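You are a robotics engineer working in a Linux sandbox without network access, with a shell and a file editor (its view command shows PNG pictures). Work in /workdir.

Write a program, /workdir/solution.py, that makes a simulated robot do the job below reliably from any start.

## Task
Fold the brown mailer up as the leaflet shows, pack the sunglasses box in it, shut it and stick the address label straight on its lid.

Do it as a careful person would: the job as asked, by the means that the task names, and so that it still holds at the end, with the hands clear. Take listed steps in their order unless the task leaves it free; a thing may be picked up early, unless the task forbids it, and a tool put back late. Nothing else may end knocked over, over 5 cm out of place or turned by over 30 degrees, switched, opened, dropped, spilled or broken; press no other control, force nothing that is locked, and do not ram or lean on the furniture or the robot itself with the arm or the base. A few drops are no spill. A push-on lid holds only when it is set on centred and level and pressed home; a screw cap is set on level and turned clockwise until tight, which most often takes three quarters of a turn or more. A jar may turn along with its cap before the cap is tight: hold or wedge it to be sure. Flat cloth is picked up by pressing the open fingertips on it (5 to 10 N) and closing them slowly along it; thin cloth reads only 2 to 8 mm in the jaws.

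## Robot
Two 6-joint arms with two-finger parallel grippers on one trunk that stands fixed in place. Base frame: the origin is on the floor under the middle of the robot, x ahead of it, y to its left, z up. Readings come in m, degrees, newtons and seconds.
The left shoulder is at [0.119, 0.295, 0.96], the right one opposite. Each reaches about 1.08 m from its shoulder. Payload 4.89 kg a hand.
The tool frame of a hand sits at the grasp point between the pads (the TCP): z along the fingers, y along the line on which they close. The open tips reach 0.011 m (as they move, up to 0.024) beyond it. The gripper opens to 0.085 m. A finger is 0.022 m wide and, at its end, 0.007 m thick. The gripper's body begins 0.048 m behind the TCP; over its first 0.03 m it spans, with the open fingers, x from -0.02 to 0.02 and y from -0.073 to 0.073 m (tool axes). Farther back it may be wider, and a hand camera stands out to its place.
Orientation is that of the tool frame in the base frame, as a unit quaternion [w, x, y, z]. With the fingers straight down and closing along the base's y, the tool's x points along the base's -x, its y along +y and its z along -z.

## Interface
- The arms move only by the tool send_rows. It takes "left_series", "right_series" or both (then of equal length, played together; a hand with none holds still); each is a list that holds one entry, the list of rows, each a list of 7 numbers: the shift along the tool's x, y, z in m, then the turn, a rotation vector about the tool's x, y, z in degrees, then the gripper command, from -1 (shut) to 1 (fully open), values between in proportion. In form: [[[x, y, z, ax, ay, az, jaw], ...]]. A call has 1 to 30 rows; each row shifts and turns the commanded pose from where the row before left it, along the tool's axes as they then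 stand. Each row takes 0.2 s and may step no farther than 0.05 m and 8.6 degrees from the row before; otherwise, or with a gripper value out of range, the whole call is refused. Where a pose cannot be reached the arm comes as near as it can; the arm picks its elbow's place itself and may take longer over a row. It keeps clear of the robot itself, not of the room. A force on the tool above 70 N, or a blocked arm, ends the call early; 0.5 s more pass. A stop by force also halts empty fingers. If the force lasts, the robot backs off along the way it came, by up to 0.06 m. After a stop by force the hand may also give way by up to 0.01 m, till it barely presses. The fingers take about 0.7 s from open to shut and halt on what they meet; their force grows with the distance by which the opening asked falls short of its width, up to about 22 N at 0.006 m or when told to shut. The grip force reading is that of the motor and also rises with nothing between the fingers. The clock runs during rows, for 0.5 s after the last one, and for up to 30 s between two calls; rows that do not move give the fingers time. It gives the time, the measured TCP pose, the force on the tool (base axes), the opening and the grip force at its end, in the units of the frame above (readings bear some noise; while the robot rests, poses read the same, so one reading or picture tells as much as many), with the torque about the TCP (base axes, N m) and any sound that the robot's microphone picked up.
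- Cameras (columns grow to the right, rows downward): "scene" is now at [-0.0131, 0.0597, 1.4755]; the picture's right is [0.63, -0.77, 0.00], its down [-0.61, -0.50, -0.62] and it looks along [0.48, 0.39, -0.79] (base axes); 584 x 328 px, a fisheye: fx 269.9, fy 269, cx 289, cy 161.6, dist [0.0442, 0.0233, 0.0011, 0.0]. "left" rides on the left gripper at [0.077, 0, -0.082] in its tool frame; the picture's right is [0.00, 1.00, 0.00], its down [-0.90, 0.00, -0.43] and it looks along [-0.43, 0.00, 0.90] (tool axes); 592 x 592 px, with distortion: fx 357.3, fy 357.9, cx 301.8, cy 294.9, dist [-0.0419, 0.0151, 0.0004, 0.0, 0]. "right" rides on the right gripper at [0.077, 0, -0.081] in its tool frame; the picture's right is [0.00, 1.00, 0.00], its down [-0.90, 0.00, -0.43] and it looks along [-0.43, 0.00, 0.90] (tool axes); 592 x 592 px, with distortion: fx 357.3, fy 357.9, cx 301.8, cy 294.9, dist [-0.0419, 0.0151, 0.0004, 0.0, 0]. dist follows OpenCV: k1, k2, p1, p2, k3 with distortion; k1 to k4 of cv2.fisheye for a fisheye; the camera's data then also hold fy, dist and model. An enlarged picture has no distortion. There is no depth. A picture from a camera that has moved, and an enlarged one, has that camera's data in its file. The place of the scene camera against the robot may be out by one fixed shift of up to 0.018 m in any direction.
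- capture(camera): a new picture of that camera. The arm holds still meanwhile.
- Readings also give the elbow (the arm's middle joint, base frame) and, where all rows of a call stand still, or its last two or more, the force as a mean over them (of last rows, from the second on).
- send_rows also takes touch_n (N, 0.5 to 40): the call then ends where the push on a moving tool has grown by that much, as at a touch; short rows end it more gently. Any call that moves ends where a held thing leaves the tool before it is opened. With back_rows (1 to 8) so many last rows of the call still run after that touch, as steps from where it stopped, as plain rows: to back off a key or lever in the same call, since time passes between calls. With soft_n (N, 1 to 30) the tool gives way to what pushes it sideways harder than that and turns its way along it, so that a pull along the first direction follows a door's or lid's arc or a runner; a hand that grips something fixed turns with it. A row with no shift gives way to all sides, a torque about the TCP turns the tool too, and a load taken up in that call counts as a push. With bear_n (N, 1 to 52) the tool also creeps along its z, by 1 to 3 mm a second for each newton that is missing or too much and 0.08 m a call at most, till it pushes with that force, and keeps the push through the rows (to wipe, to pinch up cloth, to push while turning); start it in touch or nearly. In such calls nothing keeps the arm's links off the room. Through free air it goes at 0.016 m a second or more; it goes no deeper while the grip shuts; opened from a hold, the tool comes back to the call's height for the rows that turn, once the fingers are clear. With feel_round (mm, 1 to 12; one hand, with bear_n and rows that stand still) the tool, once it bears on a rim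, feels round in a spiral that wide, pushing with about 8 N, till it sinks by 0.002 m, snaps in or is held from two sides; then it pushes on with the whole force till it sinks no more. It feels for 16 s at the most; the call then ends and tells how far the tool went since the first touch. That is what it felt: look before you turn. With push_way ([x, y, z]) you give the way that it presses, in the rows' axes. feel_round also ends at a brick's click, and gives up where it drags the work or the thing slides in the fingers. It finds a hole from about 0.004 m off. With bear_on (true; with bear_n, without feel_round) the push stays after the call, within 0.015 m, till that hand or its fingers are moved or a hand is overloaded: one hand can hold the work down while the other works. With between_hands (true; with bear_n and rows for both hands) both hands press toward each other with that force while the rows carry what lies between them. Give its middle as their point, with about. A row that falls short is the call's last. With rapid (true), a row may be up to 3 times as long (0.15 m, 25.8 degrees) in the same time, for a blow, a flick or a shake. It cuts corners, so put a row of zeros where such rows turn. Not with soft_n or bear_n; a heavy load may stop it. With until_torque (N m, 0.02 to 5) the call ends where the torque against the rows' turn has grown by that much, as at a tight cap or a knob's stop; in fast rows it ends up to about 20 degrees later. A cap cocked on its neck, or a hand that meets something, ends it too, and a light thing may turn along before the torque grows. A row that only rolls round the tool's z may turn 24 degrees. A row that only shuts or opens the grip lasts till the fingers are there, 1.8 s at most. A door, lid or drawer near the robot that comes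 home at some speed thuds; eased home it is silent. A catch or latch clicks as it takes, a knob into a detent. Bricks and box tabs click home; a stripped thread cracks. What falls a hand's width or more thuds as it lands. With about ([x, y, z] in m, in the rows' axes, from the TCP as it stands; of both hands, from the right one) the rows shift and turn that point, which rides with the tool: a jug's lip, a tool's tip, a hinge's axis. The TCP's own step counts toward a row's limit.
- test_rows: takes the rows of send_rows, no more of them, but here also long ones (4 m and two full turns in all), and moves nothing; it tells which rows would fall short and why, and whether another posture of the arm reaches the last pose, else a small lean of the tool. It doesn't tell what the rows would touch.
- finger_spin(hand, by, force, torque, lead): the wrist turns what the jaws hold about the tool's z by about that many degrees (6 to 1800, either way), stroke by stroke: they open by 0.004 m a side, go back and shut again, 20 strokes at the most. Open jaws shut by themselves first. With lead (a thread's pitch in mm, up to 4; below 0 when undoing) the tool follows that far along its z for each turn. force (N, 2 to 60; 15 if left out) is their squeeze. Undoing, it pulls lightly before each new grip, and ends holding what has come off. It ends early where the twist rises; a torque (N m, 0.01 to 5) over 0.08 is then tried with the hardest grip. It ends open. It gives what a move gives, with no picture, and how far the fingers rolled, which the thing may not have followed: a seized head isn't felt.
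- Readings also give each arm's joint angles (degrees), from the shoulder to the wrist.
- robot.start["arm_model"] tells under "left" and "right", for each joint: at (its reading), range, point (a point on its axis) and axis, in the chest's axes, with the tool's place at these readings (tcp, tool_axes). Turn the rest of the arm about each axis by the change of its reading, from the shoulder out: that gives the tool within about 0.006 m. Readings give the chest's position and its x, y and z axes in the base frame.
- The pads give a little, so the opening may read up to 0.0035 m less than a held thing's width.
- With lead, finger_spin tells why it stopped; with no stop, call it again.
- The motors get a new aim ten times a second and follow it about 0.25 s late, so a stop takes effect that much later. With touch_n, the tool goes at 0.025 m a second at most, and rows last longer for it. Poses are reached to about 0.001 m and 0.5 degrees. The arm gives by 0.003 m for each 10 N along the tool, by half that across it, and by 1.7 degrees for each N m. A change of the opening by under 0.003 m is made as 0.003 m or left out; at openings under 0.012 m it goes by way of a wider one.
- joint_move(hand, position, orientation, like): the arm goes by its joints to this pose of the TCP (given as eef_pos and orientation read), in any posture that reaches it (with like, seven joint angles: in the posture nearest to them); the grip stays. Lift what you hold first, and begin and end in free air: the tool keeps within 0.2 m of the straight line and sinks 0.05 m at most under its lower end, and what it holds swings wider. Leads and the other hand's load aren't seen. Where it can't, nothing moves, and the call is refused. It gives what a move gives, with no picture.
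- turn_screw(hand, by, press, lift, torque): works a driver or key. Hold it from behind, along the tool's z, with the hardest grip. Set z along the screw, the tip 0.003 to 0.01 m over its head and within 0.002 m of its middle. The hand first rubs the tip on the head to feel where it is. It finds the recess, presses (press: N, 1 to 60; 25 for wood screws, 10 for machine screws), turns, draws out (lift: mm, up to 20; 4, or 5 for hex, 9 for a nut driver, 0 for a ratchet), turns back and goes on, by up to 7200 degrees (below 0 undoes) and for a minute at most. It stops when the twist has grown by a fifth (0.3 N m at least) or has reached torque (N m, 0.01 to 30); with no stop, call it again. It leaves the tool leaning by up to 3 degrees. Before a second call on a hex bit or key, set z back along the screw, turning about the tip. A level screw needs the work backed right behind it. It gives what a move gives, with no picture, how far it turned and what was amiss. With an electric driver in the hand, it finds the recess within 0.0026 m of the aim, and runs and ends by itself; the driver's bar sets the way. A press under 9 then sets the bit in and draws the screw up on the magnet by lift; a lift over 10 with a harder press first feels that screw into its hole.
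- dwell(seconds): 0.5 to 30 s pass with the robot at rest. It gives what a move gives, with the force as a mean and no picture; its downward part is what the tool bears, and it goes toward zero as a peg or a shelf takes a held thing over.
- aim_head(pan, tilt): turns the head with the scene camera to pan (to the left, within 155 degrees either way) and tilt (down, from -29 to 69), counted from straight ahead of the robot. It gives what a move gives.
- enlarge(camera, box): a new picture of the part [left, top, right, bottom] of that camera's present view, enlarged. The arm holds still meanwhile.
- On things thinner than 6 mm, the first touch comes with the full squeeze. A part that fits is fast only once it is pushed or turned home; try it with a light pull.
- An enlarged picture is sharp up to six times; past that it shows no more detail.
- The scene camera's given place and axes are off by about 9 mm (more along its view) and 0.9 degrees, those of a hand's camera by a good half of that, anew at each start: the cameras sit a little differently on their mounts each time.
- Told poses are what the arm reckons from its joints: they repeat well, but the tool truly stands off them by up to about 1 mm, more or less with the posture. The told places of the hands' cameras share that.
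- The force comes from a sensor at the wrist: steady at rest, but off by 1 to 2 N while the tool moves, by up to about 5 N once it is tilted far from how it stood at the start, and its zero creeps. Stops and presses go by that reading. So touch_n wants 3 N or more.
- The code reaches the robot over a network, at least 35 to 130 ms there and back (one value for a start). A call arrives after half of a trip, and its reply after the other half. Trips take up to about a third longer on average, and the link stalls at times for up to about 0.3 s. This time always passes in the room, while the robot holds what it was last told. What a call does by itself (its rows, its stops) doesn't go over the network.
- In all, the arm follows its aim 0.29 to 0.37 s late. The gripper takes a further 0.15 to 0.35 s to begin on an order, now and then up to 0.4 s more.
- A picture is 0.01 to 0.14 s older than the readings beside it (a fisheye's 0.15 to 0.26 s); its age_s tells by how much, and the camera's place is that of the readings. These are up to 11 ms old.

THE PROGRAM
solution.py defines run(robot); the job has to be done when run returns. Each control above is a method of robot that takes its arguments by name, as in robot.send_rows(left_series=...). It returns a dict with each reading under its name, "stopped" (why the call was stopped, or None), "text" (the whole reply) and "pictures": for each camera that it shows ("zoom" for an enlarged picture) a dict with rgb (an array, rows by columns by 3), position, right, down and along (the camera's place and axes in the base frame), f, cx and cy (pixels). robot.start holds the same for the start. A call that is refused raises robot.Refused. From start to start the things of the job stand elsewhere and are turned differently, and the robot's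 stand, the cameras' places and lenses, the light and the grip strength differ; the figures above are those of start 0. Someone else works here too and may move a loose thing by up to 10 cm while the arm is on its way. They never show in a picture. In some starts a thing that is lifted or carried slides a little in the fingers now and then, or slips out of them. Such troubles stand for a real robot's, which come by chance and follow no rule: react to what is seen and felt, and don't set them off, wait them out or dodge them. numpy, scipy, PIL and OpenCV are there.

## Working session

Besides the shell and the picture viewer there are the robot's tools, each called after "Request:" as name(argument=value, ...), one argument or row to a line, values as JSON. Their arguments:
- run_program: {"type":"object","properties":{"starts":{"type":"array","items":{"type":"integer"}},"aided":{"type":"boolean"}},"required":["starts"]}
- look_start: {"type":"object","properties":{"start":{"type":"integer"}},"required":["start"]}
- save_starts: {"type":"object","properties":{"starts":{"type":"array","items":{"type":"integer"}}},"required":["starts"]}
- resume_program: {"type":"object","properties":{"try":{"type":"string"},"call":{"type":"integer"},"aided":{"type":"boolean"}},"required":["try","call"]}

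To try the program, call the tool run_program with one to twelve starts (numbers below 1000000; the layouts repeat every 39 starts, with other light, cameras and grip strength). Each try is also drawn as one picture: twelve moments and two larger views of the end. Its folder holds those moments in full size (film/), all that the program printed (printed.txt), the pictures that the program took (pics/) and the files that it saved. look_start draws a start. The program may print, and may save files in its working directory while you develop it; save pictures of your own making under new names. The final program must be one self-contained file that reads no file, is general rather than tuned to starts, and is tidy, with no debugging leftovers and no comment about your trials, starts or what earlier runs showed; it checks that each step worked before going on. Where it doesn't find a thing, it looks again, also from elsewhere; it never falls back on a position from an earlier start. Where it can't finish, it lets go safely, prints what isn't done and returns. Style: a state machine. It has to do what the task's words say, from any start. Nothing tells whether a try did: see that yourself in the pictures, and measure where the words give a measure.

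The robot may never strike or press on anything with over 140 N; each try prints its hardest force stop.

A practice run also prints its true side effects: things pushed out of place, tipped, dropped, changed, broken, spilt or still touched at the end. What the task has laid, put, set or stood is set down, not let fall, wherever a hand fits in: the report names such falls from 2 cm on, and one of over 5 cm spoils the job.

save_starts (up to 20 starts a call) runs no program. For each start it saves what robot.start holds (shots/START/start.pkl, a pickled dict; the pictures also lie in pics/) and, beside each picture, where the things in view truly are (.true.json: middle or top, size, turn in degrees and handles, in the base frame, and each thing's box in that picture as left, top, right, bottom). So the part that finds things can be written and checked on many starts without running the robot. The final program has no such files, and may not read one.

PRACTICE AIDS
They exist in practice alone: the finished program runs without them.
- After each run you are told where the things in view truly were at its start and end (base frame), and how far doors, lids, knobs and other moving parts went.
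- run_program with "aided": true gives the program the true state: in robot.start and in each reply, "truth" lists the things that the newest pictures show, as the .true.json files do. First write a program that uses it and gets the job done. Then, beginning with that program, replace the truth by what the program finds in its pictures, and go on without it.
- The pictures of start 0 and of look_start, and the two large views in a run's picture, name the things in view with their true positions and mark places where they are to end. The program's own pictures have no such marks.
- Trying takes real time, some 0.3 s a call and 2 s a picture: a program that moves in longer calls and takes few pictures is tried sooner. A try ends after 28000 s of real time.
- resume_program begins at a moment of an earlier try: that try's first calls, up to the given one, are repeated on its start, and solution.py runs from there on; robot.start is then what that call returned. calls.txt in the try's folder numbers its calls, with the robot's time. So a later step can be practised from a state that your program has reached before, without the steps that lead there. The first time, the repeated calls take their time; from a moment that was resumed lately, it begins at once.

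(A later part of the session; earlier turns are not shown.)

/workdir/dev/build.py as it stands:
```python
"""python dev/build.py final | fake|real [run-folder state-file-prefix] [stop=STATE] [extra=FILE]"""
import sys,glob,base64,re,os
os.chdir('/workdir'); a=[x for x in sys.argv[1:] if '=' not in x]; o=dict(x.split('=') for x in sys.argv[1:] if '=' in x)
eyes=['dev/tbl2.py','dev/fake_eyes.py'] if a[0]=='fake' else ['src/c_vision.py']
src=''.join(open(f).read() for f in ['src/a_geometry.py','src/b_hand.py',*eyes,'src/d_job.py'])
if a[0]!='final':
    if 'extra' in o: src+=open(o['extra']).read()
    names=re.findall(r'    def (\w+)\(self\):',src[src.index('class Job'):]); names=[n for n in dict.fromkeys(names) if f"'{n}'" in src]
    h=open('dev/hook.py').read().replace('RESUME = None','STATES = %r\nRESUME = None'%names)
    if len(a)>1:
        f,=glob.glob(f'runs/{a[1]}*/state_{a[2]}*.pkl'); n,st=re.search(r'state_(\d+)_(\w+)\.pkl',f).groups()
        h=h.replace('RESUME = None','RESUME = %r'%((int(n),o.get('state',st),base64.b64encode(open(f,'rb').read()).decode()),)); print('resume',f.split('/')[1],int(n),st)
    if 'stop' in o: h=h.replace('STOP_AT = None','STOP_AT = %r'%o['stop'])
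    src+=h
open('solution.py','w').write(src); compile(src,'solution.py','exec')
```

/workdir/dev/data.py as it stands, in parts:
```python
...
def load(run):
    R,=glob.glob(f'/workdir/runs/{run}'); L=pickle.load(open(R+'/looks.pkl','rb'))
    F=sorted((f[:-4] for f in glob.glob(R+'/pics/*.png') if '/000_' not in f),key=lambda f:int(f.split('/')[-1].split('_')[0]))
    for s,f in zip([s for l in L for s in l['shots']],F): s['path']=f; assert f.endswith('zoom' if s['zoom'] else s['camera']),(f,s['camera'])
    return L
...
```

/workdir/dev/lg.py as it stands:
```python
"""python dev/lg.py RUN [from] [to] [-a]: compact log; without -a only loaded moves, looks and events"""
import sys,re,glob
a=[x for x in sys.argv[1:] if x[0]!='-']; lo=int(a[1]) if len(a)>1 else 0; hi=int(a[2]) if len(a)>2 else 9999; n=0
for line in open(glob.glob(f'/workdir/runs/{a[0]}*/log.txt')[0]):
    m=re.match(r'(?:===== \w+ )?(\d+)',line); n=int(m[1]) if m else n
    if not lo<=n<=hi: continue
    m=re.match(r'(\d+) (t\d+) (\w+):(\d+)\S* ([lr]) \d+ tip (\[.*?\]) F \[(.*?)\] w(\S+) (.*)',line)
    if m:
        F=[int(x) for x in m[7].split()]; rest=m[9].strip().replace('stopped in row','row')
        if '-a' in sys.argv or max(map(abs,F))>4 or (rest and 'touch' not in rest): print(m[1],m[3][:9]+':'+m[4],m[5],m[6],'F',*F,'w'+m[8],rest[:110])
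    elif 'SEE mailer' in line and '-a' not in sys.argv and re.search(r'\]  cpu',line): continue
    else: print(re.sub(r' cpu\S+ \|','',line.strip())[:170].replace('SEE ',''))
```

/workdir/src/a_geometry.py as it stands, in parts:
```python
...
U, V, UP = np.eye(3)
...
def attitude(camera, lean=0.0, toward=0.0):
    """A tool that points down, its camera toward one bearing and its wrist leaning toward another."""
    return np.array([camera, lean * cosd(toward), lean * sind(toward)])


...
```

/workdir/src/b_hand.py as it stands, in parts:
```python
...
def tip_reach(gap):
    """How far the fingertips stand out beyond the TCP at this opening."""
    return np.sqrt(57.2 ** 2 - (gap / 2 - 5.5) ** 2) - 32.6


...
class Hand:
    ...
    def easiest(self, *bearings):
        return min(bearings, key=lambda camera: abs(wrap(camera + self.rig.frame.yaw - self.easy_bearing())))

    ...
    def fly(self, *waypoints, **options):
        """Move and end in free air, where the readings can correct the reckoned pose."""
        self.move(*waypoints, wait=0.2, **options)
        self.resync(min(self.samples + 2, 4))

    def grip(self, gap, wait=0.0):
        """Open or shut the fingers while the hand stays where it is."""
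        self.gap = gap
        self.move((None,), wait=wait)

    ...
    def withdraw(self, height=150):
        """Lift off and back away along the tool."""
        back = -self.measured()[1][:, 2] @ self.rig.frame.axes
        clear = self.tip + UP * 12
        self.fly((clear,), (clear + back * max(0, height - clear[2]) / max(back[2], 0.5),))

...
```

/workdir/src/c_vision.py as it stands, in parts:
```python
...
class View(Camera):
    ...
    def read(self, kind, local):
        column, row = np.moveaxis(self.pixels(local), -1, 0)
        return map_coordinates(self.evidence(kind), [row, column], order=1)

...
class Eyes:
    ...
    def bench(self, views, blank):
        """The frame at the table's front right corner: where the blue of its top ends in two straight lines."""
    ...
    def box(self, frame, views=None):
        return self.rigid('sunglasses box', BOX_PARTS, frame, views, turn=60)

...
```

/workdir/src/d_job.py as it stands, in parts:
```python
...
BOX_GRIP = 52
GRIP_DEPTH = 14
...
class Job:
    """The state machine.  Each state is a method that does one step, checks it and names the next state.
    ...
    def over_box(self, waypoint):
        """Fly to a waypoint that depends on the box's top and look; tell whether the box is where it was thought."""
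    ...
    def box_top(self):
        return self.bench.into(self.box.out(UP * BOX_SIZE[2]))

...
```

```bash
cd /workdir && python dev/lg.py 050_start81 346 400 -a | cut -c1-170; echo; python dev/lg.py 050_start95 390 416 -a | cut -c1-170
```

```text
348 mailer [-444 163 25] err 1.2 -1.5 0.3 
===== fetch_box 348
PLAN shove_box [-131 -13]
349 over_box:1166 r [-201 53 230] F -1 2 1 w0.0 
352 box [-84 109 93] err -0.9 1.0 -0.0
353 shove_box:1180 r [-102 102 64] F -1 1 0 w0.0 
354 shove_box:1180 r [-86 108 38] F -1 2 2 w0.0 row 11 touch
355 shove_box:1181 r [-87 108 38] F 0 0 8 w0.0 
356 shove_box:1182 r [-230 96 38] F 2 1 9 w0.0 B=[-223 103 18 -68]
357 shove_box:1183 r [-339 45 232] F 0 2 0 w0.0 
360 box [-222 103 112] err -0.2 1.2 -0.4
===== fetch_box 360
===== pick_box 360
361 over_box:1166 r [-222 103 194] F 0 0 0 w80.3 
364 box [-222 103 112] err 0.0 0.8 -0.5
365 pick_box:1603 r [-222 103 80] F 0 0 0 w80.3 
368 box [-223 103 112] err 0.1 0.6 -0.5
369 pick_box:1607 r [-223 102 50] F 0 1 0 w80.3 
370 pick_box:1608 r [-222 103 29] F 0 1 0 w80.3 
371 pick_box:1611 r [-223 103 23] F 0 1 0 w58.3 
372 pick_box:1611 r [-223 103 22] F 0 1 0 w55.4 
373 pick_box:1611 r [-223 103 22] F 0 1 0 w51.8 row 4 (right hand): the held thing left the tool; the commanded pose is now the measured one B=[-222 103 18 -6
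374 pick_box:1611 r [-223 103 22] F 0 1 0 w51.8 
TROUBLE pick_box the sunglasses box is not between the fingers
===== recover 374
375 free_hand:1015 r [-223 103 26] F -1 0 0 w65.9 
376 free_hand:1016 r [-223 103 201] F 0 1 0 w65.9 
377 stand_off:1115 l [-464 -10 425] F 0 0 -1 w85.3 
378 sight:1121 r [-4 -88 446] F 0 1 0 w85.3 
381 mailer [-444 164 26] err 1.9 -0.5 0.3 
382 sight:1121 r [53 -187 446] F -1 1 0 w85.3 
385 box [-221 104 112] err -1.1 1.6 -0.5
385 find_box [-221 104 112] err -1.1 1.6 -0.5
===== face_front 385
===== fetch_box 385
===== pick_box 385
386 over_box:1166 r [-221 104 195] F 0 1 1 w81.4 
389 box [-222 103 112] err -0.6 0.5 -0.5
390 pick_box:1603 r [-222 103 81] F 0 1 0 w81.4 
393 box [-222 103 112] err -0.6 0.3 -0.4
394 pick_box:1607 r [-222 103 51] F -1 0 0 w81.4 
395 pick_box:1608 r [-222 103 30] F 0 1 0 w81.4 
396 pick_box:1611 r [-222 103 24] F 0 1 0 w58.3 
397 pick_box:1611 r [-222 103 23] F 0 1 0 w55.1 
398 pick_box:1611 r [-222 103 23] F 0 1 0 w52.6 B=[-222 104 18 -68]
TROUBLE pick_box the sunglasses box is not between the fingers
===== recover 398
399 free_hand:1015 r [-222 103 26] F 0 1 0 w66.2 
400 free_hand:1016 r [-222 103 200] F 0 1 0 w66.2 

391 mailer [-440 162 -45] err 1.9 1.2 0.2 
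394 shows 0.7960526315789473
===== face_front 394
===== shut 394
395 hover:1090 r [167 0 179] F 1 0 0 w0.0 
398 mailer [-441 162 -44] err 1.3 0.5 0.3 
399 hold_down:1106 r [140 -0 131] F 1 0 1 w0.0 
400 hold_down:1106 r [103 0 61] F 1 0 3 w0.0 
TROUBLE shut the right hand did not land where it should
===== recover 400
401 free_hand:1015 r [103 1 61] F 1 0 5 w13.6 M=[-443 164 1 -45]
402 free_hand:1016 r [176 1 198] F 0 0 0 w13.9 
403 free_hand:1015 l [-1 -91 162] F 0 0 -1 w76.3 
404 free_hand:1016 l [-1 -98 200] F 0 0 -1 w76.3 
405 stand_off:1115 r [350 -288 424] F 0 1 0 w85.2 
406 sight:1121 l [-0 -89 447] F 0 0 -1 w85.2 
409 mailer [-441 163 -45] err 1.1 1.0 0.1 lid-2 tuck48
===== face_front 409
===== shut 409
410 hover:1090 r [168 0 178] F 0 0 0 w0.0 
413 mailer [-440 163 -45] err 1.9 1.0 0.2 
414 hold_down:1106 r [140 -1 131] F 1 0 1 w0.0 
415 hold_down:1106 r [103 0 61] F 1 -1 5 w0.0 B=[-436 169 21 135]
TROUBLE shut the right hand did not land where it should
===== recover 415
416 free_hand:1015 r [103 1 61] F 0 1 1 w13.9 
```

```bash
cd /workdir && for r in 050_start78 050_start90 050_start95 047_start47 047_start61 045_start42; do echo $r; grep -E "pick_box:16|pick_box:15" runs/$r/log.txt | tail -3 | cut -c1-150; grep -E "pack:" runs/$r/log.txt | cut -c1-120 | head -4;  grep -E "hold_down.*<shut" runs/$r/log.txt | tail -3 | cut -c1-150; done; grep -E "pick_box:1611" runs/050_start81/log.txt | cut -c1-220; python - <<'E'
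import json,glob
s=set()
for f in glob.glob('shots/*/pics/*scene.true.json'):
    d=json.load(open(f)); d=d if isinstance(d,list) else d.get('things',d)
    for t in d:
        if t['name']=='sunglasses box': s.add(tuple(t['size']))
print(s)
E
```

```text
050_start78
333 t617 pick_box:1611<work:991 l 4 tip [-166 89 23] F [0 -1 -0] w58.2  
334 t618 pick_box:1611<work:991 l 4 tip [-166 89 22] F [-0 -1 -0] w55.0  
335 t621 pick_box:1611<work:991 l 4 tip [-166 89 22] F [-0 -1 -0] w53.1  
336 t622 pack:1634<work:991 l 6 tip [226 167 104] F [-0 -0 -1] w53.1  B=[-168 89 101 -67]
337 t625 pack:1636<work:991 l 11 tip [164 -70 110] F [1 0 -1] w53.1  B=[-389 -9 102 -52]
338 t627 hover:1090<pack:1637 l 6 tip [-1 -95 113] F [2 -0 -1] w53.1  B=[-513 104 104 -52]
345 t630 pack:1641<work:991 l 5 tip [0 -26 104] F [1 -1 -1] w53.1  B=[-459 146 96 -52] tuck=48
359 t646 hold_down:1106<shut:1670 r 3 tip [140 1 132] F [-1 -1 -2] w0.0  
360 t651 hold_down:1106<shut:1670 r 21 tip [103 0 62] F [-1 -1 -0] w0.0 stopped in row 21 touch 
361 t654 hold_down:1106<shut:1670 r 8 tip [102 1 61] F [-0 -4 14] w0.0  
050_start90
373 t693 pick_box:1611<work:991 l 4 tip [-158 95 23] F [0 -0 1] w58.0  
374 t694 pick_box:1611<work:991 l 4 tip [-158 95 22] F [-0 -0 1] w55.3  
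375 t696 pick_box:1611<work:991 l 4 tip [-158 95 22] F [0 -0 2] w53.6  
376 t698 pack:1634<work:991 l 6 tip [237 166 105] F [1 0 -1] w53.6  B=[-158 94 101 -43]
377 t705 pack:1636<work:991 l 30 tip [165 -70 110] F [1 0 1] w53.6  B=[-383 -6 106 132]
378 t706 pack:1636<work:991 l 1 tip [165 -69 110] F [1 1 1] w53.6  B=[-382 -7 106 132]
379 t708 hover:1090<pack:1637 l 6 tip [-0 -97 113] F [1 0 0] w53.6  B=[-513 99 109 132]
441 t792 hold_down:1106<shut:1670 r 3 tip [140 -0 131] F [-1 -1 1] w0.0  
442 t798 hold_down:1106<shut:1670 r 21 tip [102 0 62] F [-0 -1 1] w0.0 stopped in row 21 touch 
443 t800 hold_down:1106<shut:1670 r 8 tip [102 0 61] F [-1 -2 15] w0.0  
050_start95
373 t712 pick_box:1611<work:991 l 4 tip [-163 84 23] F [-0 0 0] w58.0  
374 t714 pick_box:1611<work:991 l 4 tip [-163 84 23] F [-0 0 -0] w55.3  B=[-165 84 18 11]
375 t715 pick_box:1611<work:991 l 4 tip [-163 84 22] F [-0 0 0] w53.6  B=[-164 84 18 11]
376 t717 pack:1634<work:991 l 6 tip [253 137 105] F [-0 0 -2] w53.6  B=[-164 84 100 11]
377 t723 pack:1636<work:991 l 25 tip [164 -70 109] F [-0 -0 -1] w53.6  B=[-371 -3 105 135]
378 t725 hover:1090<pack:1637 l 6 tip [-0 -96 112] F [0 -0 -1] w53.6  B=[-506 94 108 135]
385 t728 pack:1641<work:991 l 5 tip [-1 -24 99] F [-1 -0 -2] w53.6  B=[-457 145 95 135] tuck=48
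428 t799 hold_down:1106<shut:1670 r 21 tip [103 1 61] F [1 0 1] w0.0 stopped in row 21 touch 
440 t814 hold_down:1106<shut:1670 r 3 tip [141 -0 130] F [1 0 1] w0.0  
441 t819 hold_down:1106<shut:1670 r 21 tip [103 0 60] F [0 -0 1] w0.0 stopped in row 21 touch M=[-444 165 1 -45]
047_start47
357 t659 pick_box:1611<work:991 r 4 tip [-224 81 23] F [-1 0 1] w57.6  
358 t661 pick_box:1611<work:991 r 4 tip [-224 81 23] F [-1 -0 1] w54.8  
359 t662 pick_box:1611<work:991 r 4 tip [-224 81 22] F [-1 0 1] w53.6  
360 t664 pack:1634<work:991 r 6 tip [166 -167 105] F [-0 0 -1] w53.6  B=[-224 81 101 23]
361 t666 hover:1090<pack:1637 r 7 tip [-1 -96 112] F [1 0 -0] w53.6  B=[-405 77 108 24]
368 t669 pack:1641<work:991 r 5 tip [-1 -25 100] F [-0 0 -0] w53.6  B=[-435 142 96 24] tuck=48
369 t674 pack:1642<work:991 r 21 tip [-2 5 32] F [-0 0 1] w53.6  B=[-449 169 28 24]
382 t684 hold_down:1106<shut:1670 l 3 tip [-141 1 131] F [1 1 0] w0.0  
383 t689 hold_down:1106<shut:1670 l 21 tip [-104 1 62] F [1 1 1] w0.0 stopped in row 21 touch 
384 t691 hold_down:1106<shut:1670 l 8 tip [-104 1 62] F [1 -1 14] w0.0  
047_start61
361 t667 pick_box:1611<work:991 l 4 tip [-167 95 23] F [0 -0 0] w58.3  
362 t668 pick_box:1611<work:991 l 4 tip [-167 95 23] F [0 0 1] w55.4  
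363 t670 pick_box:1611<work:991 l 4 tip [-167 95 22] F [0 -0 0] w53.3  
364 t672 pack:1634<work:991 l 6 tip [229 158 104] F [1 0 -1] w53.3  B=[-168 96 100 -78]
365 t676 pack:1636<work:991 l 13 tip [165 -71 111] F [1 -0 0] w53.3  B=[-382 -8 106 -48]
366 t678 hover:1090<pack:1637 l 6 tip [-0 -96 113] F [0 -0 -0] w53.3  B=[-510 99 109 -48]
373 t680 pack:1641<work:991 l 5 tip [-0 -25 100] F [1 -0 -0] w53.3  B=[-458 148 96 -49] tuck=48
387 t697 hold_down:1106<shut:1670 r 3 tip [141 -1 131] F [1 1 -1] w0.0  
388 t702 hold_down:1106<shut:1670 r 21 tip [103 -1 61] F [0 0 -0] w0.0 stopped in row 21 touch 
389 t705 hold_down:1106<shut:1670 r 8 tip [102 -1 61] F [1 -3 14] w0.0  M=[-440 164 1 -48]
045_start42
371 t699 pick_box:1598<work:974 r 4 tip [-226 92 23] F [-1 -1 -1] w58.3  
372 t701 pick_box:1598<work:974 r 4 tip [-226 92 22] F [-0 -1 -0] w55.3  
373 t702 pick_box:1598<work:974 r 4 tip [-226 92 21] F [-1 -1 0] w53.6  
374 t704 pack:1621<work:974 r 6 tip [170 -156 104] F [-1 -1 -1] w53.6  
375 t707 hover:1073<pack:1624 r 11 tip [-0 -96 113] F [-0 -1 -1] w53.6  
382 t710 pack:1628<work:974 r 5 tip [-2 -25 98] F [-0 -1 -2] w53.6  
383 t715 pack:1629<work:974 r 21 tip [-2 5 33] F [-1 -0 1] w53.6 stopped in row 21 touch 
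396 t726 hold_down:1089<shut:1657 l 3 tip [-141 -0 131] F [0 0 1] w0.0  
397 t732 hold_down:1089<shut:1657 l 22 tip [-103 -0 62] F [0 0 1] w0.0 stopped in row 22 touch 
398 t734 hold_down:1089<shut:1657 l 8 tip [-103 -0 61] F [0 -2 14] w0.0  
371 t696 pick_box:1611<work:991 r 4 tip [-223 103 23] F [-0 1 0] w58.3  
372 t698 pick_box:1611<work:991 r 4 tip [-223 103 22] F [-0 1 0] w55.4  
373 t700 pick_box:1611<work:991 r 4 tip [-223 103 22] F [-0 1 -0] w51.8 stopped in row 4 (right hand): the held thing left the tool; the commanded pose is now the measured one B=[-222 103 18 -68]
374 t701 pick_box:1611<work:991 r 1 tip [-223 103 22] F [-0 1 0] w51.8  
396 t723 pick_box:1611<work:991 r 4 tip [-222 103 24] F [0 1 0] w58.3  
397 t724 pick_box:1611<work:991 r 4 tip [-222 103 23] F [-0 1 0] w55.1  
398 t726 pick_box:1611<work:991 r 4 tip [-222 103 23] F [-0 1 0] w52.6  B=[-222 104 18 -68]
420 t748 pick_box:1611<work:991 r 4 tip [-221 104 24] F [-0 0 0] w58.0  
421 t749 pick_box:1611<work:991 r 4 tip [-221 104 23] F [-0 0 0] w55.1  
422 t750 pick_box:1611<work:991 r 4 tip [-221 104 22] F [-1 0 0] w52.6  B=[-221 104 18 -68]
444 t773 pick_box:1611<work:991 r 4 tip [-221 104 23] F [1 1 0] w58.3  
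445 t774 pick_box:1611<work:991 r 4 tip [-221 104 23] F [0 1 -0] w55.1  
446 t776 pick_box:1611<work:991 r 4 tip [-221 104 22] F [0 1 0] w52.6  
{(0.155, 0.054, 0.036)}
```

```bash
cd /workdir && cat /tmp/x_peel.py; sed -n 80,140p dev/hook.py; grep -iE "w5[0-9]\.|w4[0-9]\.|grip" runs/033_start2/log.txt | head -20 | cut -c1-160
```

```text
def _mr(self): return 'peel_label'
Job.make_room = _mr
class _Save(pickle.Pickler):
    def persistent_id(s, o):
        if isinstance(o, Proxy): return 'robot'
        if isinstance(o, type) and globals().get(o.__name__) is o and o.__module__ == Job.__module__: return o.__name__
        if isinstance(o, dict) and 'left_eef_pos' in o: return 'readings'
        if isinstance(o, np.ndarray) and o.size > 200000: return 'big'
def _state(name):
    real = getattr(Job, name)
    def method(self):
        P = self.rig.robot
        if sys._getframe(1).f_code.co_name in ('run', 'work'):
            with open('state_%03d_%s.pkl' % (P.n, name), 'wb') as f: _Save(f).dump(self)
            log('=====', name, P.n); print(P.n, name, end='; ')
            if name == STOP_AT: raise SystemExit
        try: return real(self)
        except Trouble as e: log('TROUBLE', name, e); print('TROUBLE', e); raise
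    setattr(Job, name, method)
for _n in STATES: _state(_n)
_run = run
def run(robot):
    global FIRST_STATE
    P = Proxy(robot, RESUME[0] if RESUME else 0); init = Job.__init__
    def start(self, robot):
        if RESUME:
            class Load(pickle.Unpickler):
                def persistent_load(s, k): return {'robot': P, 'readings': P.start, 'big': None}.get(k, globals().get(k))
            try: init(self, robot)
            except Exception: pass
            self.__dict__.update(Load(io.BytesIO(base64.b64decode(RESUME[2]))).load().__dict__)
        else: init(self, robot)
        P.job = self
    Job.__init__ = start
    if RESUME: FIRST_STATE = RESUME[1]
    try: _run(P)
    except SystemExit: pass
    except Exception: log(traceback.format_exc()); print(traceback.format_exc()[-400:])
    finally: Job.__init__ = init
```

```bash
cd /workdir && cat > /tmp/x_grip.py <<'E'

def _mr(self): return 'fetch_box'
Job.make_room = _mr
def _pb(self):
    hand = self.near
    def across():
        turn = self.box.yaw - self.bench.yaw
        return attitude(hand.easiest(turn, turn + 180))
    self.over_box(lambda top: (top + UP * 160, across(), 80))
    hand.fly((self.box_top() + UP * 15, across()))
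    hand.fly((self.box_top() - UP * (GRIP_DEPTH + tip_reach(80) - tip_reach(BOX_GRIP)),), step=8)
    out = []
    for ask in (52, 51, 50, 49):
        for gap in (ask + 9, ask + 6, ask + 3, ask):
            hand.grip(gap, wait=0.6)
        r = self.rig.readings
        out.append('%d:%.1f/%.1fN' % (ask, hand.width, r[hand.name + '_finger_force']) + ''.join(self.rig.sounds))
        hand.grip(ask, wait=1.6)
        out.append('(%.1f/%.1f)' % (hand.width, self.rig.readings[hand.name + '_finger_force']))
    hand.grip(66, wait=0.6); hand.withdraw(150)
    for gap in (57, 54, 51): hand.grip(gap, wait=0.6)
    out.append('empty %.1f/%.1f' % (hand.width, self.rig.readings[hand.name + '_finger_force']))
    print('\n', *out)
    raise SystemExit
Job.pick_box = _pb
E
python dev/build.py real extra=/tmp/x_grip.py
```

```text
(no output)
```

Request:
run_program(
  starts=[81,90],
  aided=true,
)

```text
start 81: the program ran to its end; ended at 105 s after 65 calls; force stops 0; side effects: po goods broken; picture: runs/051_start81/film.png
truly, at the start (base frame, m): brown mailer middle [0.691, -0.235, 0.741], turned 24.0 degrees; sunglasses box middle [0.604, -0.515, 0.758], turned -177.0 degrees; brown mailer inside top [0.689, -0.232, 0.743], turned 24.0 degrees; address label middle [0.728, -0.457, 0.815], turned -92.0 degrees; brown mailer tuck flap middle [0.585, 0.008, 0.741], turned to -0.0 degrees (shut 90.0, open 0.0); brown mailer lid middle [0.619, -0.071, 0.741], turned to -0.0 degrees (shut 90.0, open 0.0); brown mailer left lid wing middle [0.517, -0.114, 0.741], turned to 0.0 degrees (shut 90.0, open 0.0); brown mailer left inner wall middle [0.508, -0.315, 0.741], turned to -0.0 degrees (shut 90.0, open 0.0); brown mailer back wall middle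 [0.654, -0.152, 0.741], turned to -0.0 degrees (shut 90.0, open 0.0); brown mailer right lid wing middle [0.72, -0.026, 0.741], turned to 0.0 degrees (shut 90.0, open 0.0); brown mailer left back ear middle [0.544, -0.202, 0.741], turned to 0.0 degrees (shut 90.0, open 0.0); brown mailer left wall top middle [0.539, -0.301, 0.741], turned to -0.0 degrees (shut 90.0, open 0.0); brow pad middle [0.593, 0.143, 0.754], turned -90.0 degrees; ear grip middle [0.663, 0.143, 0.764], turned -90.0 degrees; brown mailer left outer wall middle [0.571, -0.287, 0.741], turned to -0.0 degrees (shut 90.0, open 0.0); brown mailer right back ear middle [0.766, -0.105, 0.741], turned to 0.0 degrees (shut 90.0, open 0.0)
truly, at the end (base frame, m): brown mailer middle [0.694, -0.193, 0.742], turned 20.0 degrees; sunglasses box middle [0.592, -0.374, 0.758], turned -179.0 degrees; brown mailer inside top [0.692, -0.189, 0.743], turned 20.0 degrees; address label middle [0.728, -0.457, 0.815], turned -92.0 degrees; brown mailer left front ear middle [0.61, -0.318, 0.742], turned to -0.0 degrees (shut 90.0, open 0.0); brown mailer left wall top middle [0.538, -0.249, 0.742], turned to 0.0 degrees (shut 90.0, open 0.0); brown mailer left outer wall middle [0.571, -0.237, 0.742], turned to -0.0 degrees (shut 90.0, open 0.0); brown mailer left inner wall middle [0.506, -0.26, 0.742], turned to 0.0 degrees (shut 90.0, open 0.0); label feeder middle [0.761, -0.458, 0.777], turned -92.0 degrees; brown mailer front wall middle [0.724, -0.278, 0.742], turned to -0.0 degrees (shut 90.0, open 0.0); brown mailer left back ear middle [0.549, -0.15, 0.742], turned to 0.0 degrees (shut 90.0, open 0.0); brown mailer back wall middle [0.663, -0.108, 0.741], turned to 0.0 degrees (shut 90.0, open 0.0);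 brown mailer right front ear middle [0.838, -0.236, 0.742], turned to 0.0 degrees (shut 90.0, open 0.0); brown mailer right outer wall middle [0.816, -0.149, 0.741], turned to -0.0 degrees (shut 90.0, open 0.0); brown mailer left lid wing middle [0.529, -0.061, 0.742], turned to 0.0 degrees (shut 90.0, open 0.0); brown mailer right wall top middle [0.849, -0.137, 0.741], turned to 0.0 degrees (shut 90.0, open 0.0)
truly, parts that move: brown mailer tuck flap turns from 90 (shut) to 0 (open) degrees: -0 at the start, -0 to -0 on the way, -0 at the end; brown mailer lid turns from 90 (shut) to 0 (open) degrees: -0 at the start, -0 to -0 on the way, 0 at the end; brown mailer left lid wing turns from 90 (shut) to 0 (open) degrees: 0 at the start, 0 to 0 on the way, 0 at the end; brown mailer left inner wall turns from 90 (shut) to 0 (open) degrees: -0 at the start, -0 to -0 on the way, 0 at the end; brown mailer back wall turns from 90 (shut) to 0 (open) degrees: -0 at the start, -0 to -0 on the way, 0 at the end; brown mailer right lid wing turns from 90 (shut) to 0 (open) degrees: 0 at the start, 0 to 0 on the way, 0 at the end; brown mailer left back ear turns from 90 (shut) to 0 (open) degrees: 0 at the start, 0 to 0 on the way, 0 at the end; brown mailer left wall top turns from 90 (shut) to 0 (open) degrees: -0 at the start, -0 to -0 on the way, 0 at the end
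0 survey; 20 make_room; 20 fetch_box; 32 fetch_box; 32 pick_box; 
 52:51.8/0.0N (51.8/0.1) 51:50.8/0.1N (50.8/0.0) 50:50.8/2.3N (50.8/2.8) 49:49.0/0.1Ncrack (49.0/0.1) empty 50.8/0.0

start 90: the program ran to its end; ended at 102 s after 63 calls; force stops 0; side effects: none; picture: runs/051_start90/film.png
truly, at the start (base frame, m): brown mailer middle [0.73, 0.396, 0.741], turned 37.0 degrees; sunglasses box middle [0.819, 0.165, 0.758], turned -93.0 degrees; brown mailer inside top [0.727, 0.399, 0.743], turned 37.0 degrees; address label middle [0.919, 0.263, 0.815], turned -45.0 degrees; ear grip middle [0.403, 0.605, 0.764], turned -45.0 degrees; brow pad middle [0.354, 0.556, 0.754], turned -45.0 degrees; side shield middle [0.455, 0.657, 0.772], turned -45.0 degrees; brown mailer left lid wing middle [0.533, 0.473, 0.741], turned to 0.0 degrees (shut 90.0, open 0.0); left sport temple middle [0.507, 0.717, 0.816], turned -45.0 degrees; ear grip middle [0.342, 0.666, 0.764], turned -45.0 degrees; brow pad middle [0.293, 0.617, 0.754], turned -45.0 degrees; brown mailer left back ear middle [0.579, 0.394, 0.741], turned to 0.0 degrees (shut 90.0, open 0.0); side shield middle [0.394, 0.718, 0.772], turned -45.0 degrees; brown mailer tuck flap middle [0.57, 0.607, 0.741], turned to -0.0 degrees (shut 90.0, open 0.0); brown mailer lid middle [0.622, 0.539, 0.741], turned to -0.0 degrees (shut 90.0, open 0.0); right sport temple middle [0.454, 0.77, 0.816], turned -45.0 degrees
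truly, at the end (base frame, m): brown mailer middle [0.73, 0.396, 0.741], turned 37.0 degrees; sunglasses box middle [0.76, 0.142, 0.758], turned -95.0 degrees; brown mailer inside top [0.727, 0.399, 0.743], turned 37.0 degrees; address label middle [0.919, 0.263, 0.815], turned -45.0 degrees; brown mailer left front ear middle [0.687, 0.252, 0.741], turned to -0.0 degrees (shut 90.0, open 0.0); brown mailer front wall middle [0.784, 0.324, 0.741], turned to 0.0 degrees (shut 90.0, open 0.0); label feeder middle [0.943, 0.286, 0.777], turned -45.0 degrees; brown mailer left outer wall middle [0.626, 0.318, 0.741], turned to -0.0 degrees (shut 90.0, open 0.0); brown mailer left wall top middle [0.598, 0.297, 0.741], turned to 0.0 degrees (shut 90.0, open 0.0); brown mailer left inner wall middle [0.571, 0.276, 0.741], turned to 0.0 degrees (shut 90.0, open 0.0); brown mailer right front ear middle [0.88, 0.398, 0.741], turned to -0.0 degrees (shut 90.0, open 0.0); brown mailer left back ear middle [0.579, 0.394, 0.741], turned to 0.0 degrees (shut 90.0, open 0.0); brown mailer back wall middle [0.675, 0.468, 0.741], turned to -0.0 degrees (shut 90.0, open 0.0); brown mailer right outer wall middle [0.834, 0.474, 0.741], turned to -0.0 degrees (shut 90.0, open 0.0); brown mailer right wall top middle [0.861, 0.495, 0.741], turned to 0.0 degrees (shut 90.0, open 0.0); brown mailer right inner wall middle [0.889, 0.516, 0.741], turned to 0.0 degrees (shut 90.0, open 0.0)
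truly, parts that move: brown mailer left lid wing turns from 90 (shut) to 0 (open) degrees: 0 at the start, 0 to 0 on the way, 0 at the end; brown mailer left back ear turns from 90 (shut) to 0 (open) degrees: 0 at the start, 0 to 0 on the way, 0 at the end; brown mailer tuck flap turns from 90 (shut) to 0 (open) degrees: -0 at the start, -0 to -0 on the way, -0 at the end; brown mailer lid turns from 90 (shut) to 0 (open) degrees: -0 at the start, -0 to -0 on the way, -0 at the end; brown mailer back wall turns from 90 (shut) to 0 (open) degrees: -0 at the start, -0 to -0 on the way, -0 at the end; brown mailer right back ear turns from 90 (shut) to 0 (open) degrees: 0 at the start, 0 to 0 on the way, 0 at the end; brown mailer right lid wing turns from 90 (shut) to 0 (open) degrees: 0 at the start, 0 to 0 on the way, 0 at the end; brown mailer left outer wall turns from 90 (shut) to 0 (open) degrees: -0 at the start, -0 to -0 on the way, -0 at the end
0 survey; 20 make_room; 20 fetch_box; 32 fetch_box; 32 pick_box; 
 52:53.6/3.1N (53.6/3.3) 51:53.2/5.9N (53.2/6.6) 50:53.2/9.5N (53.2/9.7) 49:53.2/12.8N (53.2/13.4) empty 51.6/0.2
```

```bash
cd /workdir && python dev/lg.py 051_start81 20 70 -a | cut -c1-150; grep -E "take_hold" runs/050_start81/log.txt | cut -c1-120 | grep -E "w[0-5]\." ; ls runs/051_start81 runs/051_start81/film
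```

```text
20 stand_off:1115 l [-23 547 425] F 1 0 -1 w85.3 
===== make_room 20
===== fetch_box 20
PLAN shove_box [-130 -13]
21 over_box:1166 r [-183 61 204] F -1 1 0 w0.0 rfe=-0
24 box [-85 108 93] err 0.1 0.6 -0.2
25 shove_box:1180 r [-102 99 67] F -1 1 1 w0.0 
26 shove_box:1180 r [-87 107 38] F -1 2 2 w0.0 row 11 touch B=[-86 109 18 -87]
27 shove_box:1181 r [-87 107 38] F 0 -1 8 w0.0 
28 shove_box:1182 r [-229 94 38] F 3 0 10 w0.0 M=[-408 197 2 110] B=[-227 96 18 -89] lid=0 liw=0 lwt=0 fw=-0 rfe=0
29 shove_box:1183 r [-338 43 233] F 0 1 0 w0.0 B=[-228 96 18 -89] bw=0
32 box [-227 95 91] err 0.1 1.1 -0.4
===== fetch_box 32
===== pick_box 32
33 over_box:1166 r [-227 95 194] F 0 0 0 w80.3 
36 box [-227 95 91] err 1.0 0.8 -0.4
37 _pb:1852 r [-227 94 49] F 0 0 0 w80.3 
38 _pb:1853 r [-227 94 29] F 0 0 1 w80.3 
39 _pb:1857 r [-227 94 24] F 0 0 1 w61.2 
40 _pb:1857 r [-227 94 23] F 0 0 1 w58.3 
41 _pb:1857 r [-227 94 22] F 0 0 0 w55.1 
42 _pb:1857 r [-227 94 22] F 0 0 0 w51.8 row 4 (right hand): the held thing left the tool; the commanded pose is now the measured one B=[-227 96 18 -8
43 _pb:1857 r [-227 95 21] F 0 -1 0 w51.8 
44 _pb:1860 r [-227 95 21] F 0 0 0 w51.8 
45 _pb:1857 r [-227 95 23] F 0 -1 0 w60.1 
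46 _pb:1857 r [-227 95 23] F 0 -1 0 w56.9 
47 _pb:1857 r [-227 95 22] F 0 0 0 w54.0 
48 _pb:1857 r [-227 95 21] F 0 -1 0 w50.8 
49 _pb:1860 r [-227 95 21] F 0 0 0 w50.8 
50 _pb:1857 r [-227 95 23] F 0 0 0 w58.7 
51 _pb:1857 r [-227 95 22] F 0 0 0 w56.2 
52 _pb:1857 r [-227 95 22] F 0 -1 0 w52.9 
53 _pb:1857 r [-227 95 21] F 0 -1 0 w50.8 
54 _pb:1860 r [-227 95 21] F 0 -1 0 w50.8 
55 _pb:1857 r [-227 95 23] F 0 -1 0 w58.3 
56 _pb:1857 r [-227 95 22] F 0 0 0 w55.4 
57 _pb:1857 r [-227 95 21] F 0 0 1 w52.6 
58 _pb:1857 r [-227 95 21] F 0 0 1 w49.0 row 4 (right hand): the held thing left the tool; the commanded pose is now the measured one heard: crack
59 _pb:1857 r [-227 95 21] F 0 -1 0 w49.0 
60 _pb:1860 r [-227 95 21] F 0 -1 0 w49.0 
61 _pb:1862 r [-227 95 25] F 0 -1 0 w65.9 
62 _pb:1862 r [-227 95 150] F 0 1 0 w65.9 
63 _pb:1863 r [-227 95 148] F 0 1 0 w56.9 
64 _pb:1863 r [-227 95 147] F 0 0 0 w54.0 
65 _pb:1863 r [-227 95 147] F 0 0 0 w50.8 
197 t337 take_hold:1377<present_side:1417 r 1 tip [48 -58 25] F [-1 1 -0] w2.9  M=[-468 35 2 -2] lid=0 fw=90 riw=0
274 t496 take_hold:1377<present_side:1417 r 1 tip [-48 -59 27] F [-0 1 0] w2.9  M=[-484 103 2 42]
runs/051_start81:
calls.txt
film
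film.png
log.txt
looks.pkl
pics
printed.txt
solution.py
state_000_survey.pkl
state_020_fetch_box.pkl
state_020_make_room.pkl
state_032_fetch_box.pkl
state_032_pick_box.pkl

runs/051_start81/film:
00_0s.png
01_5s.png
02_12s.png
03_30s.png
04_41s.png
05_48s.png
06_59s.png
07_66s.png
08_78s.png
09_90s.png
10_96s.png
11_105s.png
```

View /workdir/runs/051_start81/film.png

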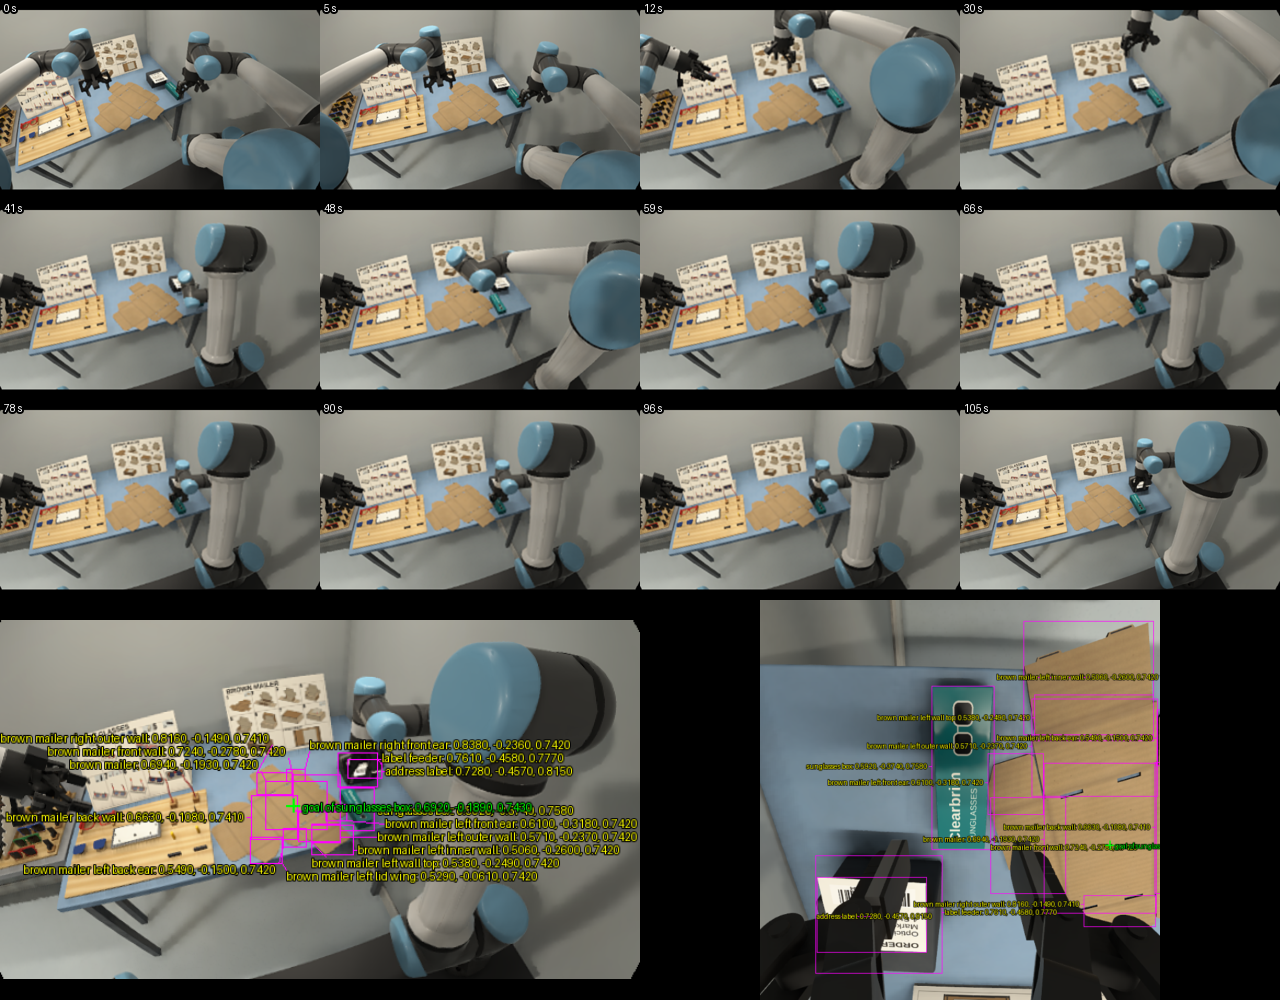

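```bash
cd /workdir && python - <<'E'
import pickle
L=pickle.load(open('runs/050_start81/looks.pkl','rb'))
for l in L:
    if l['kind']=='box' and l['call'] in (24,352,368,393,440,443): print(l['call'],{k:v for k,v in l['truth']['sunglasses box'].items()})
E
grep -n -E "^(4[0-9]|5[0-9])" runs/051_start81/calls.txt | head -5 | cut -c1-200; ls runs/033_start2; grep -E " w[45][0-9]" runs/033_start2/log.txt | head; head -20 runs/033_start2/log.txt | cut -c1-200; ls runs/050_start81/pics | grep -E "^(36[6-8]|39[1-3]|41[5-7])"
```

```text
352 {'name': 'sunglasses box', 'centre': [0.604, -0.515, 0.758], 'size': [0.155, 0.054, 0.036], 'yaw': -177.0, 'tilt': 0, 'foot_top_z': [0.74, 0.776], 'call': 352}
368 {'name': 'sunglasses box', 'centre': [0.599, -0.377, 0.758], 'size': [0.155, 0.054, 0.036], 'yaw': -158.0, 'tilt': 0, 'foot_top_z': [0.74, 0.776], 'call': 368}
393 {'name': 'sunglasses box', 'centre': [0.599, -0.378, 0.758], 'size': [0.155, 0.054, 0.036], 'yaw': -158.0, 'tilt': 0, 'foot_top_z': [0.74, 0.776], 'call': 393}
40:40 59.0 s send_rows
41:41 60.5 s send_rows
42:42 62.9 s send_rows
43:43 63.8 s send_rows
44:44 66.4 s send_rows
calls.txt
film
film.png
log.txt
pics
printed.txt
solution.py
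2 zoom fw=90 rfe=90 riw=95 rlidwing=90 row=90 rwt=85 tuck=50
4 teal 58.3 0.0 r [ 150.9 -180.6   15.1] [-0.4 -0.2 -0.1] g58 bw=90 fw=90 lfe=90 liw=87 lwt=93 lid=-1 rfe=90 riw=95 rlidwing=90 row=90 rwt=85
5 teal 55.7 0.0 r [ 150.9 -180.6   14.4] [-0.3 -0.   0.1] g56 bw=90 fw=90 lfe=90 liw=87 lwt=93 lid=-1 rfe=90 riw=95 rlidwing=90 row=90 rwt=85
6 teal 53.7 5.3 r [ 150.9 -180.6   13.9] [-0.2 -0.   0. ] g54 bw=90 fw=90 lfe=90 liw=87 lwt=93 lid=-1 rfe=90 riw=95 rlidwing=90 row=90 rwt=85
7 above r [  1.  -24.9  99.1] [ 0.2 -0.6  0.5] g54 bw=90 fw=90 lfe=90 liw=87 llidwing=92 lwt=93 lid=-1 rfe=90 riw=95 rlidwing=90 rwt=85 tuck=50
8 zoom bw=90 fw=90 lfe=90 liw=87 llidwing=92 lwt=93 lid=-1 rfe=90 riw=95 rlidwing=90 rwt=85 tuck=50
9 down r [ 0.5  6.  31.7] [-0.3 -1.2  3.3] g54 bw=90 fw=90 lbe=90 lfe=90 liw=87 low=90 lwt=93 lid=-1 rfe=90 riw=95 row=90 rwt=85
10 zoom bw=90 fw=90 lbe=90 lfe=90 liw=87 low=90 lwt=93 lid=-1 rfe=90 riw=95 row=90 rwt=85
11 teal 52.8 19.3 r [ 1.   6.7 31.1] [ 0.1 -1.1  4.4] g53 bw=90 fw=90 lbe=90 lfe=90 liw=87 low=90 lwt=93 lid=-1 rfe=90 riw=95 row=90 rwt=85
12 teal 50.4 22.1 r [ 0.9  6.2 30.6] [0.  0.1 4.7] g50 bw=90 fw=90 lbe=90 lfe=90 liw=87 low=90 lwt=93 lid=-1 rfe=90 riw=95 row=90 rwt=85
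  ! 13 ['heard: crack']
13 teal 48.8 24.1 r [ 0.7  7.2 29.1] [ 0.4 -0.1  0.9] g49 bw=90 fw=90 lbe=90 lfe=90 liw=87 low=90 lwt=93 lid=-1 rfe=90 riw=95 row=90 rwt=85
14 open r [ 0.8  6.5 33. ] [ 0.8 -0.1  2.1] g62 bw=89 fw=89 lbe=90 lfe=90 liw=87 low=90 lwt=93 lid=-2 rfe=90 riw=95 row=90 rwt=85
  moved [-0.3 -4.1] 0.0
16 zoom fw=89 lfe=90 liw=87 llidwing=92 lwt=93 lid=-1 rfe=90 riw=95 rlidwing=90 row=90 rwt=85 tuck=50
[{'name': 'sunglasses box', 'centre': [0.659, -0.229, 0.761], 'size': [0.155, 0.054, 0.036], 'yaw': -72.0, 'tilt': 0, 'foot_top_z': [0.743, 0.779]}]
PACKED 16
19 brace l [-103.3    0.9   61. ] [-3.2 -1.3 14.6] g0 bw=89 fw=89 lbe=90 lfe=90 liw=87 llidwing=92 low=90 lwt=93 lid=-1 rlidwing=90 rwt=85 tuck=50
21 behind r [  0.3  84.4 145.6] [-1.1 -0.3 -0.3] g0 bw=89 fw=89 lbe=90 lfe=90 liw=87 llidwing=92 low=90 lwt=93 lid=-1 rlidwing=90 rwt=85 tuck=50
22 lid 48 r [  0.3  -2.7 123.2] [-1.5 -0.2  1.7] g0 bw=91 fw=89 lbe=90 lfe=90 liw=87 llidwing=92 low=90 lwt=93 lid=45 rlidwing=90 rwt=85 tuck=50
392_zoom.json
392_zoom.png
393_zoom.json
393_zoom.png
415_zoom.json
415_zoom.png
```

```bash
cd /workdir && cat > /tmp/x_grip2.py <<'E'

def _pb(self):
    hand = self.near
    def across():
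        turn = self.box.yaw - self.bench.yaw
        return attitude(hand.easiest(turn, turn + 180))
    self.over_box(lambda top: (top + UP * 160, across(), 80))
    hand.fly((self.box_top() + UP * 15, across()))
    hand.fly((self.box_top() - UP * (GRIP_DEPTH + tip_reach(80) - tip_reach(BOX_GRIP)),), step=8)
    out = []
    for ask in (54.5, 54, 53.5, 53, 52.5, 52, 53, 51.5, 51, 52):
        for gap in (ask + 6.2, ask + 3.1, ask):
            hand.grip(gap, wait=0.6)
        r = self.rig.readings
        out.append('%.1f:%.1f/%.1fN' % (ask, hand.width, r[hand.name + '_finger_force']) + ''.join(self.rig.sounds))
    print('\n', *out)
    print(r['text'][:1500])
    raise SystemExit
Job.pick_box = _pb
E
python dev/build.py real 051_start81 032_pick_box extra=/tmp/x_grip2.py
```

```text
resume 051_start81 32 pick_box
```

Request:
resume_program(
  try="051_start81",
  call=32,
  aided=true,
)

```text
start 81: the program ran to its end; ended at 108 s after 37 calls; force stops 0; side effects: po goods broken; picture: runs/052_start81/film.png
truly, at the start (base frame, m): brown mailer middle [0.691, -0.235, 0.741], turned 24.0 degrees; sunglasses box middle [0.604, -0.515, 0.758], turned -177.0 degrees; brown mailer inside top [0.689, -0.232, 0.743], turned 24.0 degrees; address label middle [0.728, -0.457, 0.815], turned -92.0 degrees; brown mailer tuck flap middle [0.585, 0.008, 0.741], turned to -0.0 degrees (shut 90.0, open 0.0); brown mailer lid middle [0.619, -0.071, 0.741], turned to -0.0 degrees (shut 90.0, open 0.0); brown mailer left lid wing middle [0.517, -0.114, 0.741], turned to 0.0 degrees (shut 90.0, open 0.0); brown mailer left inner wall middle [0.508, -0.315, 0.741], turned to -0.0 degrees (shut 90.0, open 0.0); brown mailer back wall middle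 [0.654, -0.152, 0.741], turned to -0.0 degrees (shut 90.0, open 0.0); brown mailer right lid wing middle [0.72, -0.026, 0.741], turned to 0.0 degrees (shut 90.0, open 0.0); brown mailer left back ear middle [0.544, -0.202, 0.741], turned to 0.0 degrees (shut 90.0, open 0.0); brown mailer left wall top middle [0.539, -0.301, 0.741], turned to -0.0 degrees (shut 90.0, open 0.0); brow pad middle [0.593, 0.143, 0.754], turned -90.0 degrees; ear grip middle [0.663, 0.143, 0.764], turned -90.0 degrees; brown mailer left outer wall middle [0.571, -0.287, 0.741], turned to -0.0 degrees (shut 90.0, open 0.0); brown mailer right back ear middle [0.766, -0.105, 0.741], turned to 0.0 degrees (shut 90.0, open 0.0)
truly, at the end (base frame, m): brown mailer middle [0.694, -0.193, 0.742], turned 20.0 degrees; sunglasses box middle [0.592, -0.374, 0.758], turned -179.0 degrees; brown mailer inside top [0.692, -0.189, 0.743], turned 20.0 degrees; address label middle [0.728, -0.457, 0.815], turned -92.0 degrees; brown mailer left front ear middle [0.61, -0.318, 0.742], turned to -0.0 degrees (shut 90.0, open 0.0); brown mailer left wall top middle [0.538, -0.249, 0.742], turned to 0.0 degrees (shut 90.0, open 0.0); brown mailer left outer wall middle [0.571, -0.237, 0.742], turned to -0.0 degrees (shut 90.0, open 0.0); brown mailer left inner wall middle [0.506, -0.26, 0.742], turned to 0.0 degrees (shut 90.0, open 0.0); brown mailer front wall middle [0.724, -0.278, 0.742], turned to -0.0 degrees (shut 90.0, open 0.0); label feeder middle [0.761, -0.458, 0.777], turned -92.0 degrees; brown mailer left back ear middle [0.549, -0.15, 0.742], turned to 0.0 degrees (shut 90.0, open 0.0); brown mailer back wall middle [0.663, -0.108, 0.741], turned to 0.0 degrees (shut 90.0, open 0.0);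 brown mailer right front ear middle [0.838, -0.236, 0.742], turned to 0.0 degrees (shut 90.0, open 0.0); brown mailer right outer wall middle [0.816, -0.149, 0.741], turned to -0.0 degrees (shut 90.0, open 0.0); brown mailer left lid wing middle [0.529, -0.061, 0.742], turned to 0.0 degrees (shut 90.0, open 0.0); brown mailer right wall top middle [0.849, -0.137, 0.741], turned to 0.0 degrees (shut 90.0, open 0.0)
truly, parts that move: brown mailer tuck flap turns from 90 (shut) to 0 (open) degrees: -0 at the start, -0 to -0 on the way, -0 at the end; brown mailer lid turns from 90 (shut) to 0 (open) degrees: -0 at the start, -0 to -0 on the way, 0 at the end; brown mailer left lid wing turns from 90 (shut) to 0 (open) degrees: 0 at the start, 0 to 0 on the way, 0 at the end; brown mailer left inner wall turns from 90 (shut) to 0 (open) degrees: -0 at the start, -0 to -0 on the way, 0 at the end; brown mailer back wall turns from 90 (shut) to 0 (open) degrees: -0 at the start, -0 to -0 on the way, 0 at the end; brown mailer right lid wing turns from 90 (shut) to 0 (open) degrees: 0 at the start, 0 to 0 on the way, 0 at the end; brown mailer left back ear turns from 90 (shut) to 0 (open) degrees: 0 at the start, 0 to 0 on the way, 0 at the end; brown mailer left wall top turns from 90 (shut) to 0 (open) degrees: -0 at the start, -0 to -0 on the way, 0 at the end
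32 pick_box; 
 54.5:54.4/0.0N 54.0:54.4/0.0N 53.5:54.0/1.7N 53.0:54.0/3.2N 52.5:53.6/3.5N 52.0:53.3/4.3N 53.0:53.6/1.6N 51.5:53.3/5.7N 51.0:52.9/8.6N 52.0:51.5/0.2Ncrack
time: 107.5
left_eef_pos: [0.4511, 0.2644, 1.1735]
left_orientation: [0.283, 0.532, 0.775, -0.192]
left_ft_force: [0.4, 0.4, -1.0]
left_ft_torque: [-0.12, 0.02, -0.04]
left_gripper_width: 0.0853
left_finger_force: 0.0
left_joint angles: [-21.8, -25.8, 0.0, 113.4, 87.2, 50.0, -90.8]
left_elbow: [-0.109, 0.345, 1.343]
right_eef_pos: [0.5914, -0.374, 0.7822]
right_orientation: [-0.001, -0.008, 1.0, -0.001]
right_ft_force: [0.8, 0.4, 0.8]
right_ft_torque: [-0.06, 0.1, 0.01]
right_gripper_width: 0.0515
right_finger_force: 0.2
right_joint angles: [-9.6, 26.1, 0.0, 118.0, 143.9, 90.1, -10.5]
right_elbow: [0.2449, -0.4439, 1.3421]
right joints allow a turn about the tool's z of: [180.0, -160.0]
chest position: [-0.0, -0.0, 0.9599]
chest axes: [[1.0, 0.0, 0.0], [0.0, 1.0, 0.0], [0.0, 0.0, 1.0]]
head pan, tilt: [-18.9, 45.7]
```

```bash
cd /workdir && python - <<'E'
s=open('/tmp/x_grip2.py').read()
s=s.replace("for ask in (54.5, 54, 53.5, 53, 52.5, 52, 53, 51.5, 51, 52):","for ask in (51,)*30:").replace("(ask + 6.2, ask + 3.1, ask)","(60, 57, 54, 51)").replace("    print(r['text'][:1500])\n","").replace("'%.1f:%.1f/%.1fN' % (ask, hand.width,","'%.1f/%.0f' % (hand.width,")
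open('/tmp/x_grip2.py','w').write(s)
E
python dev/build.py real 051_start81 032_pick_box extra=/tmp/x_grip2.py
```

```text
resume 051_start81 32 pick_box
```

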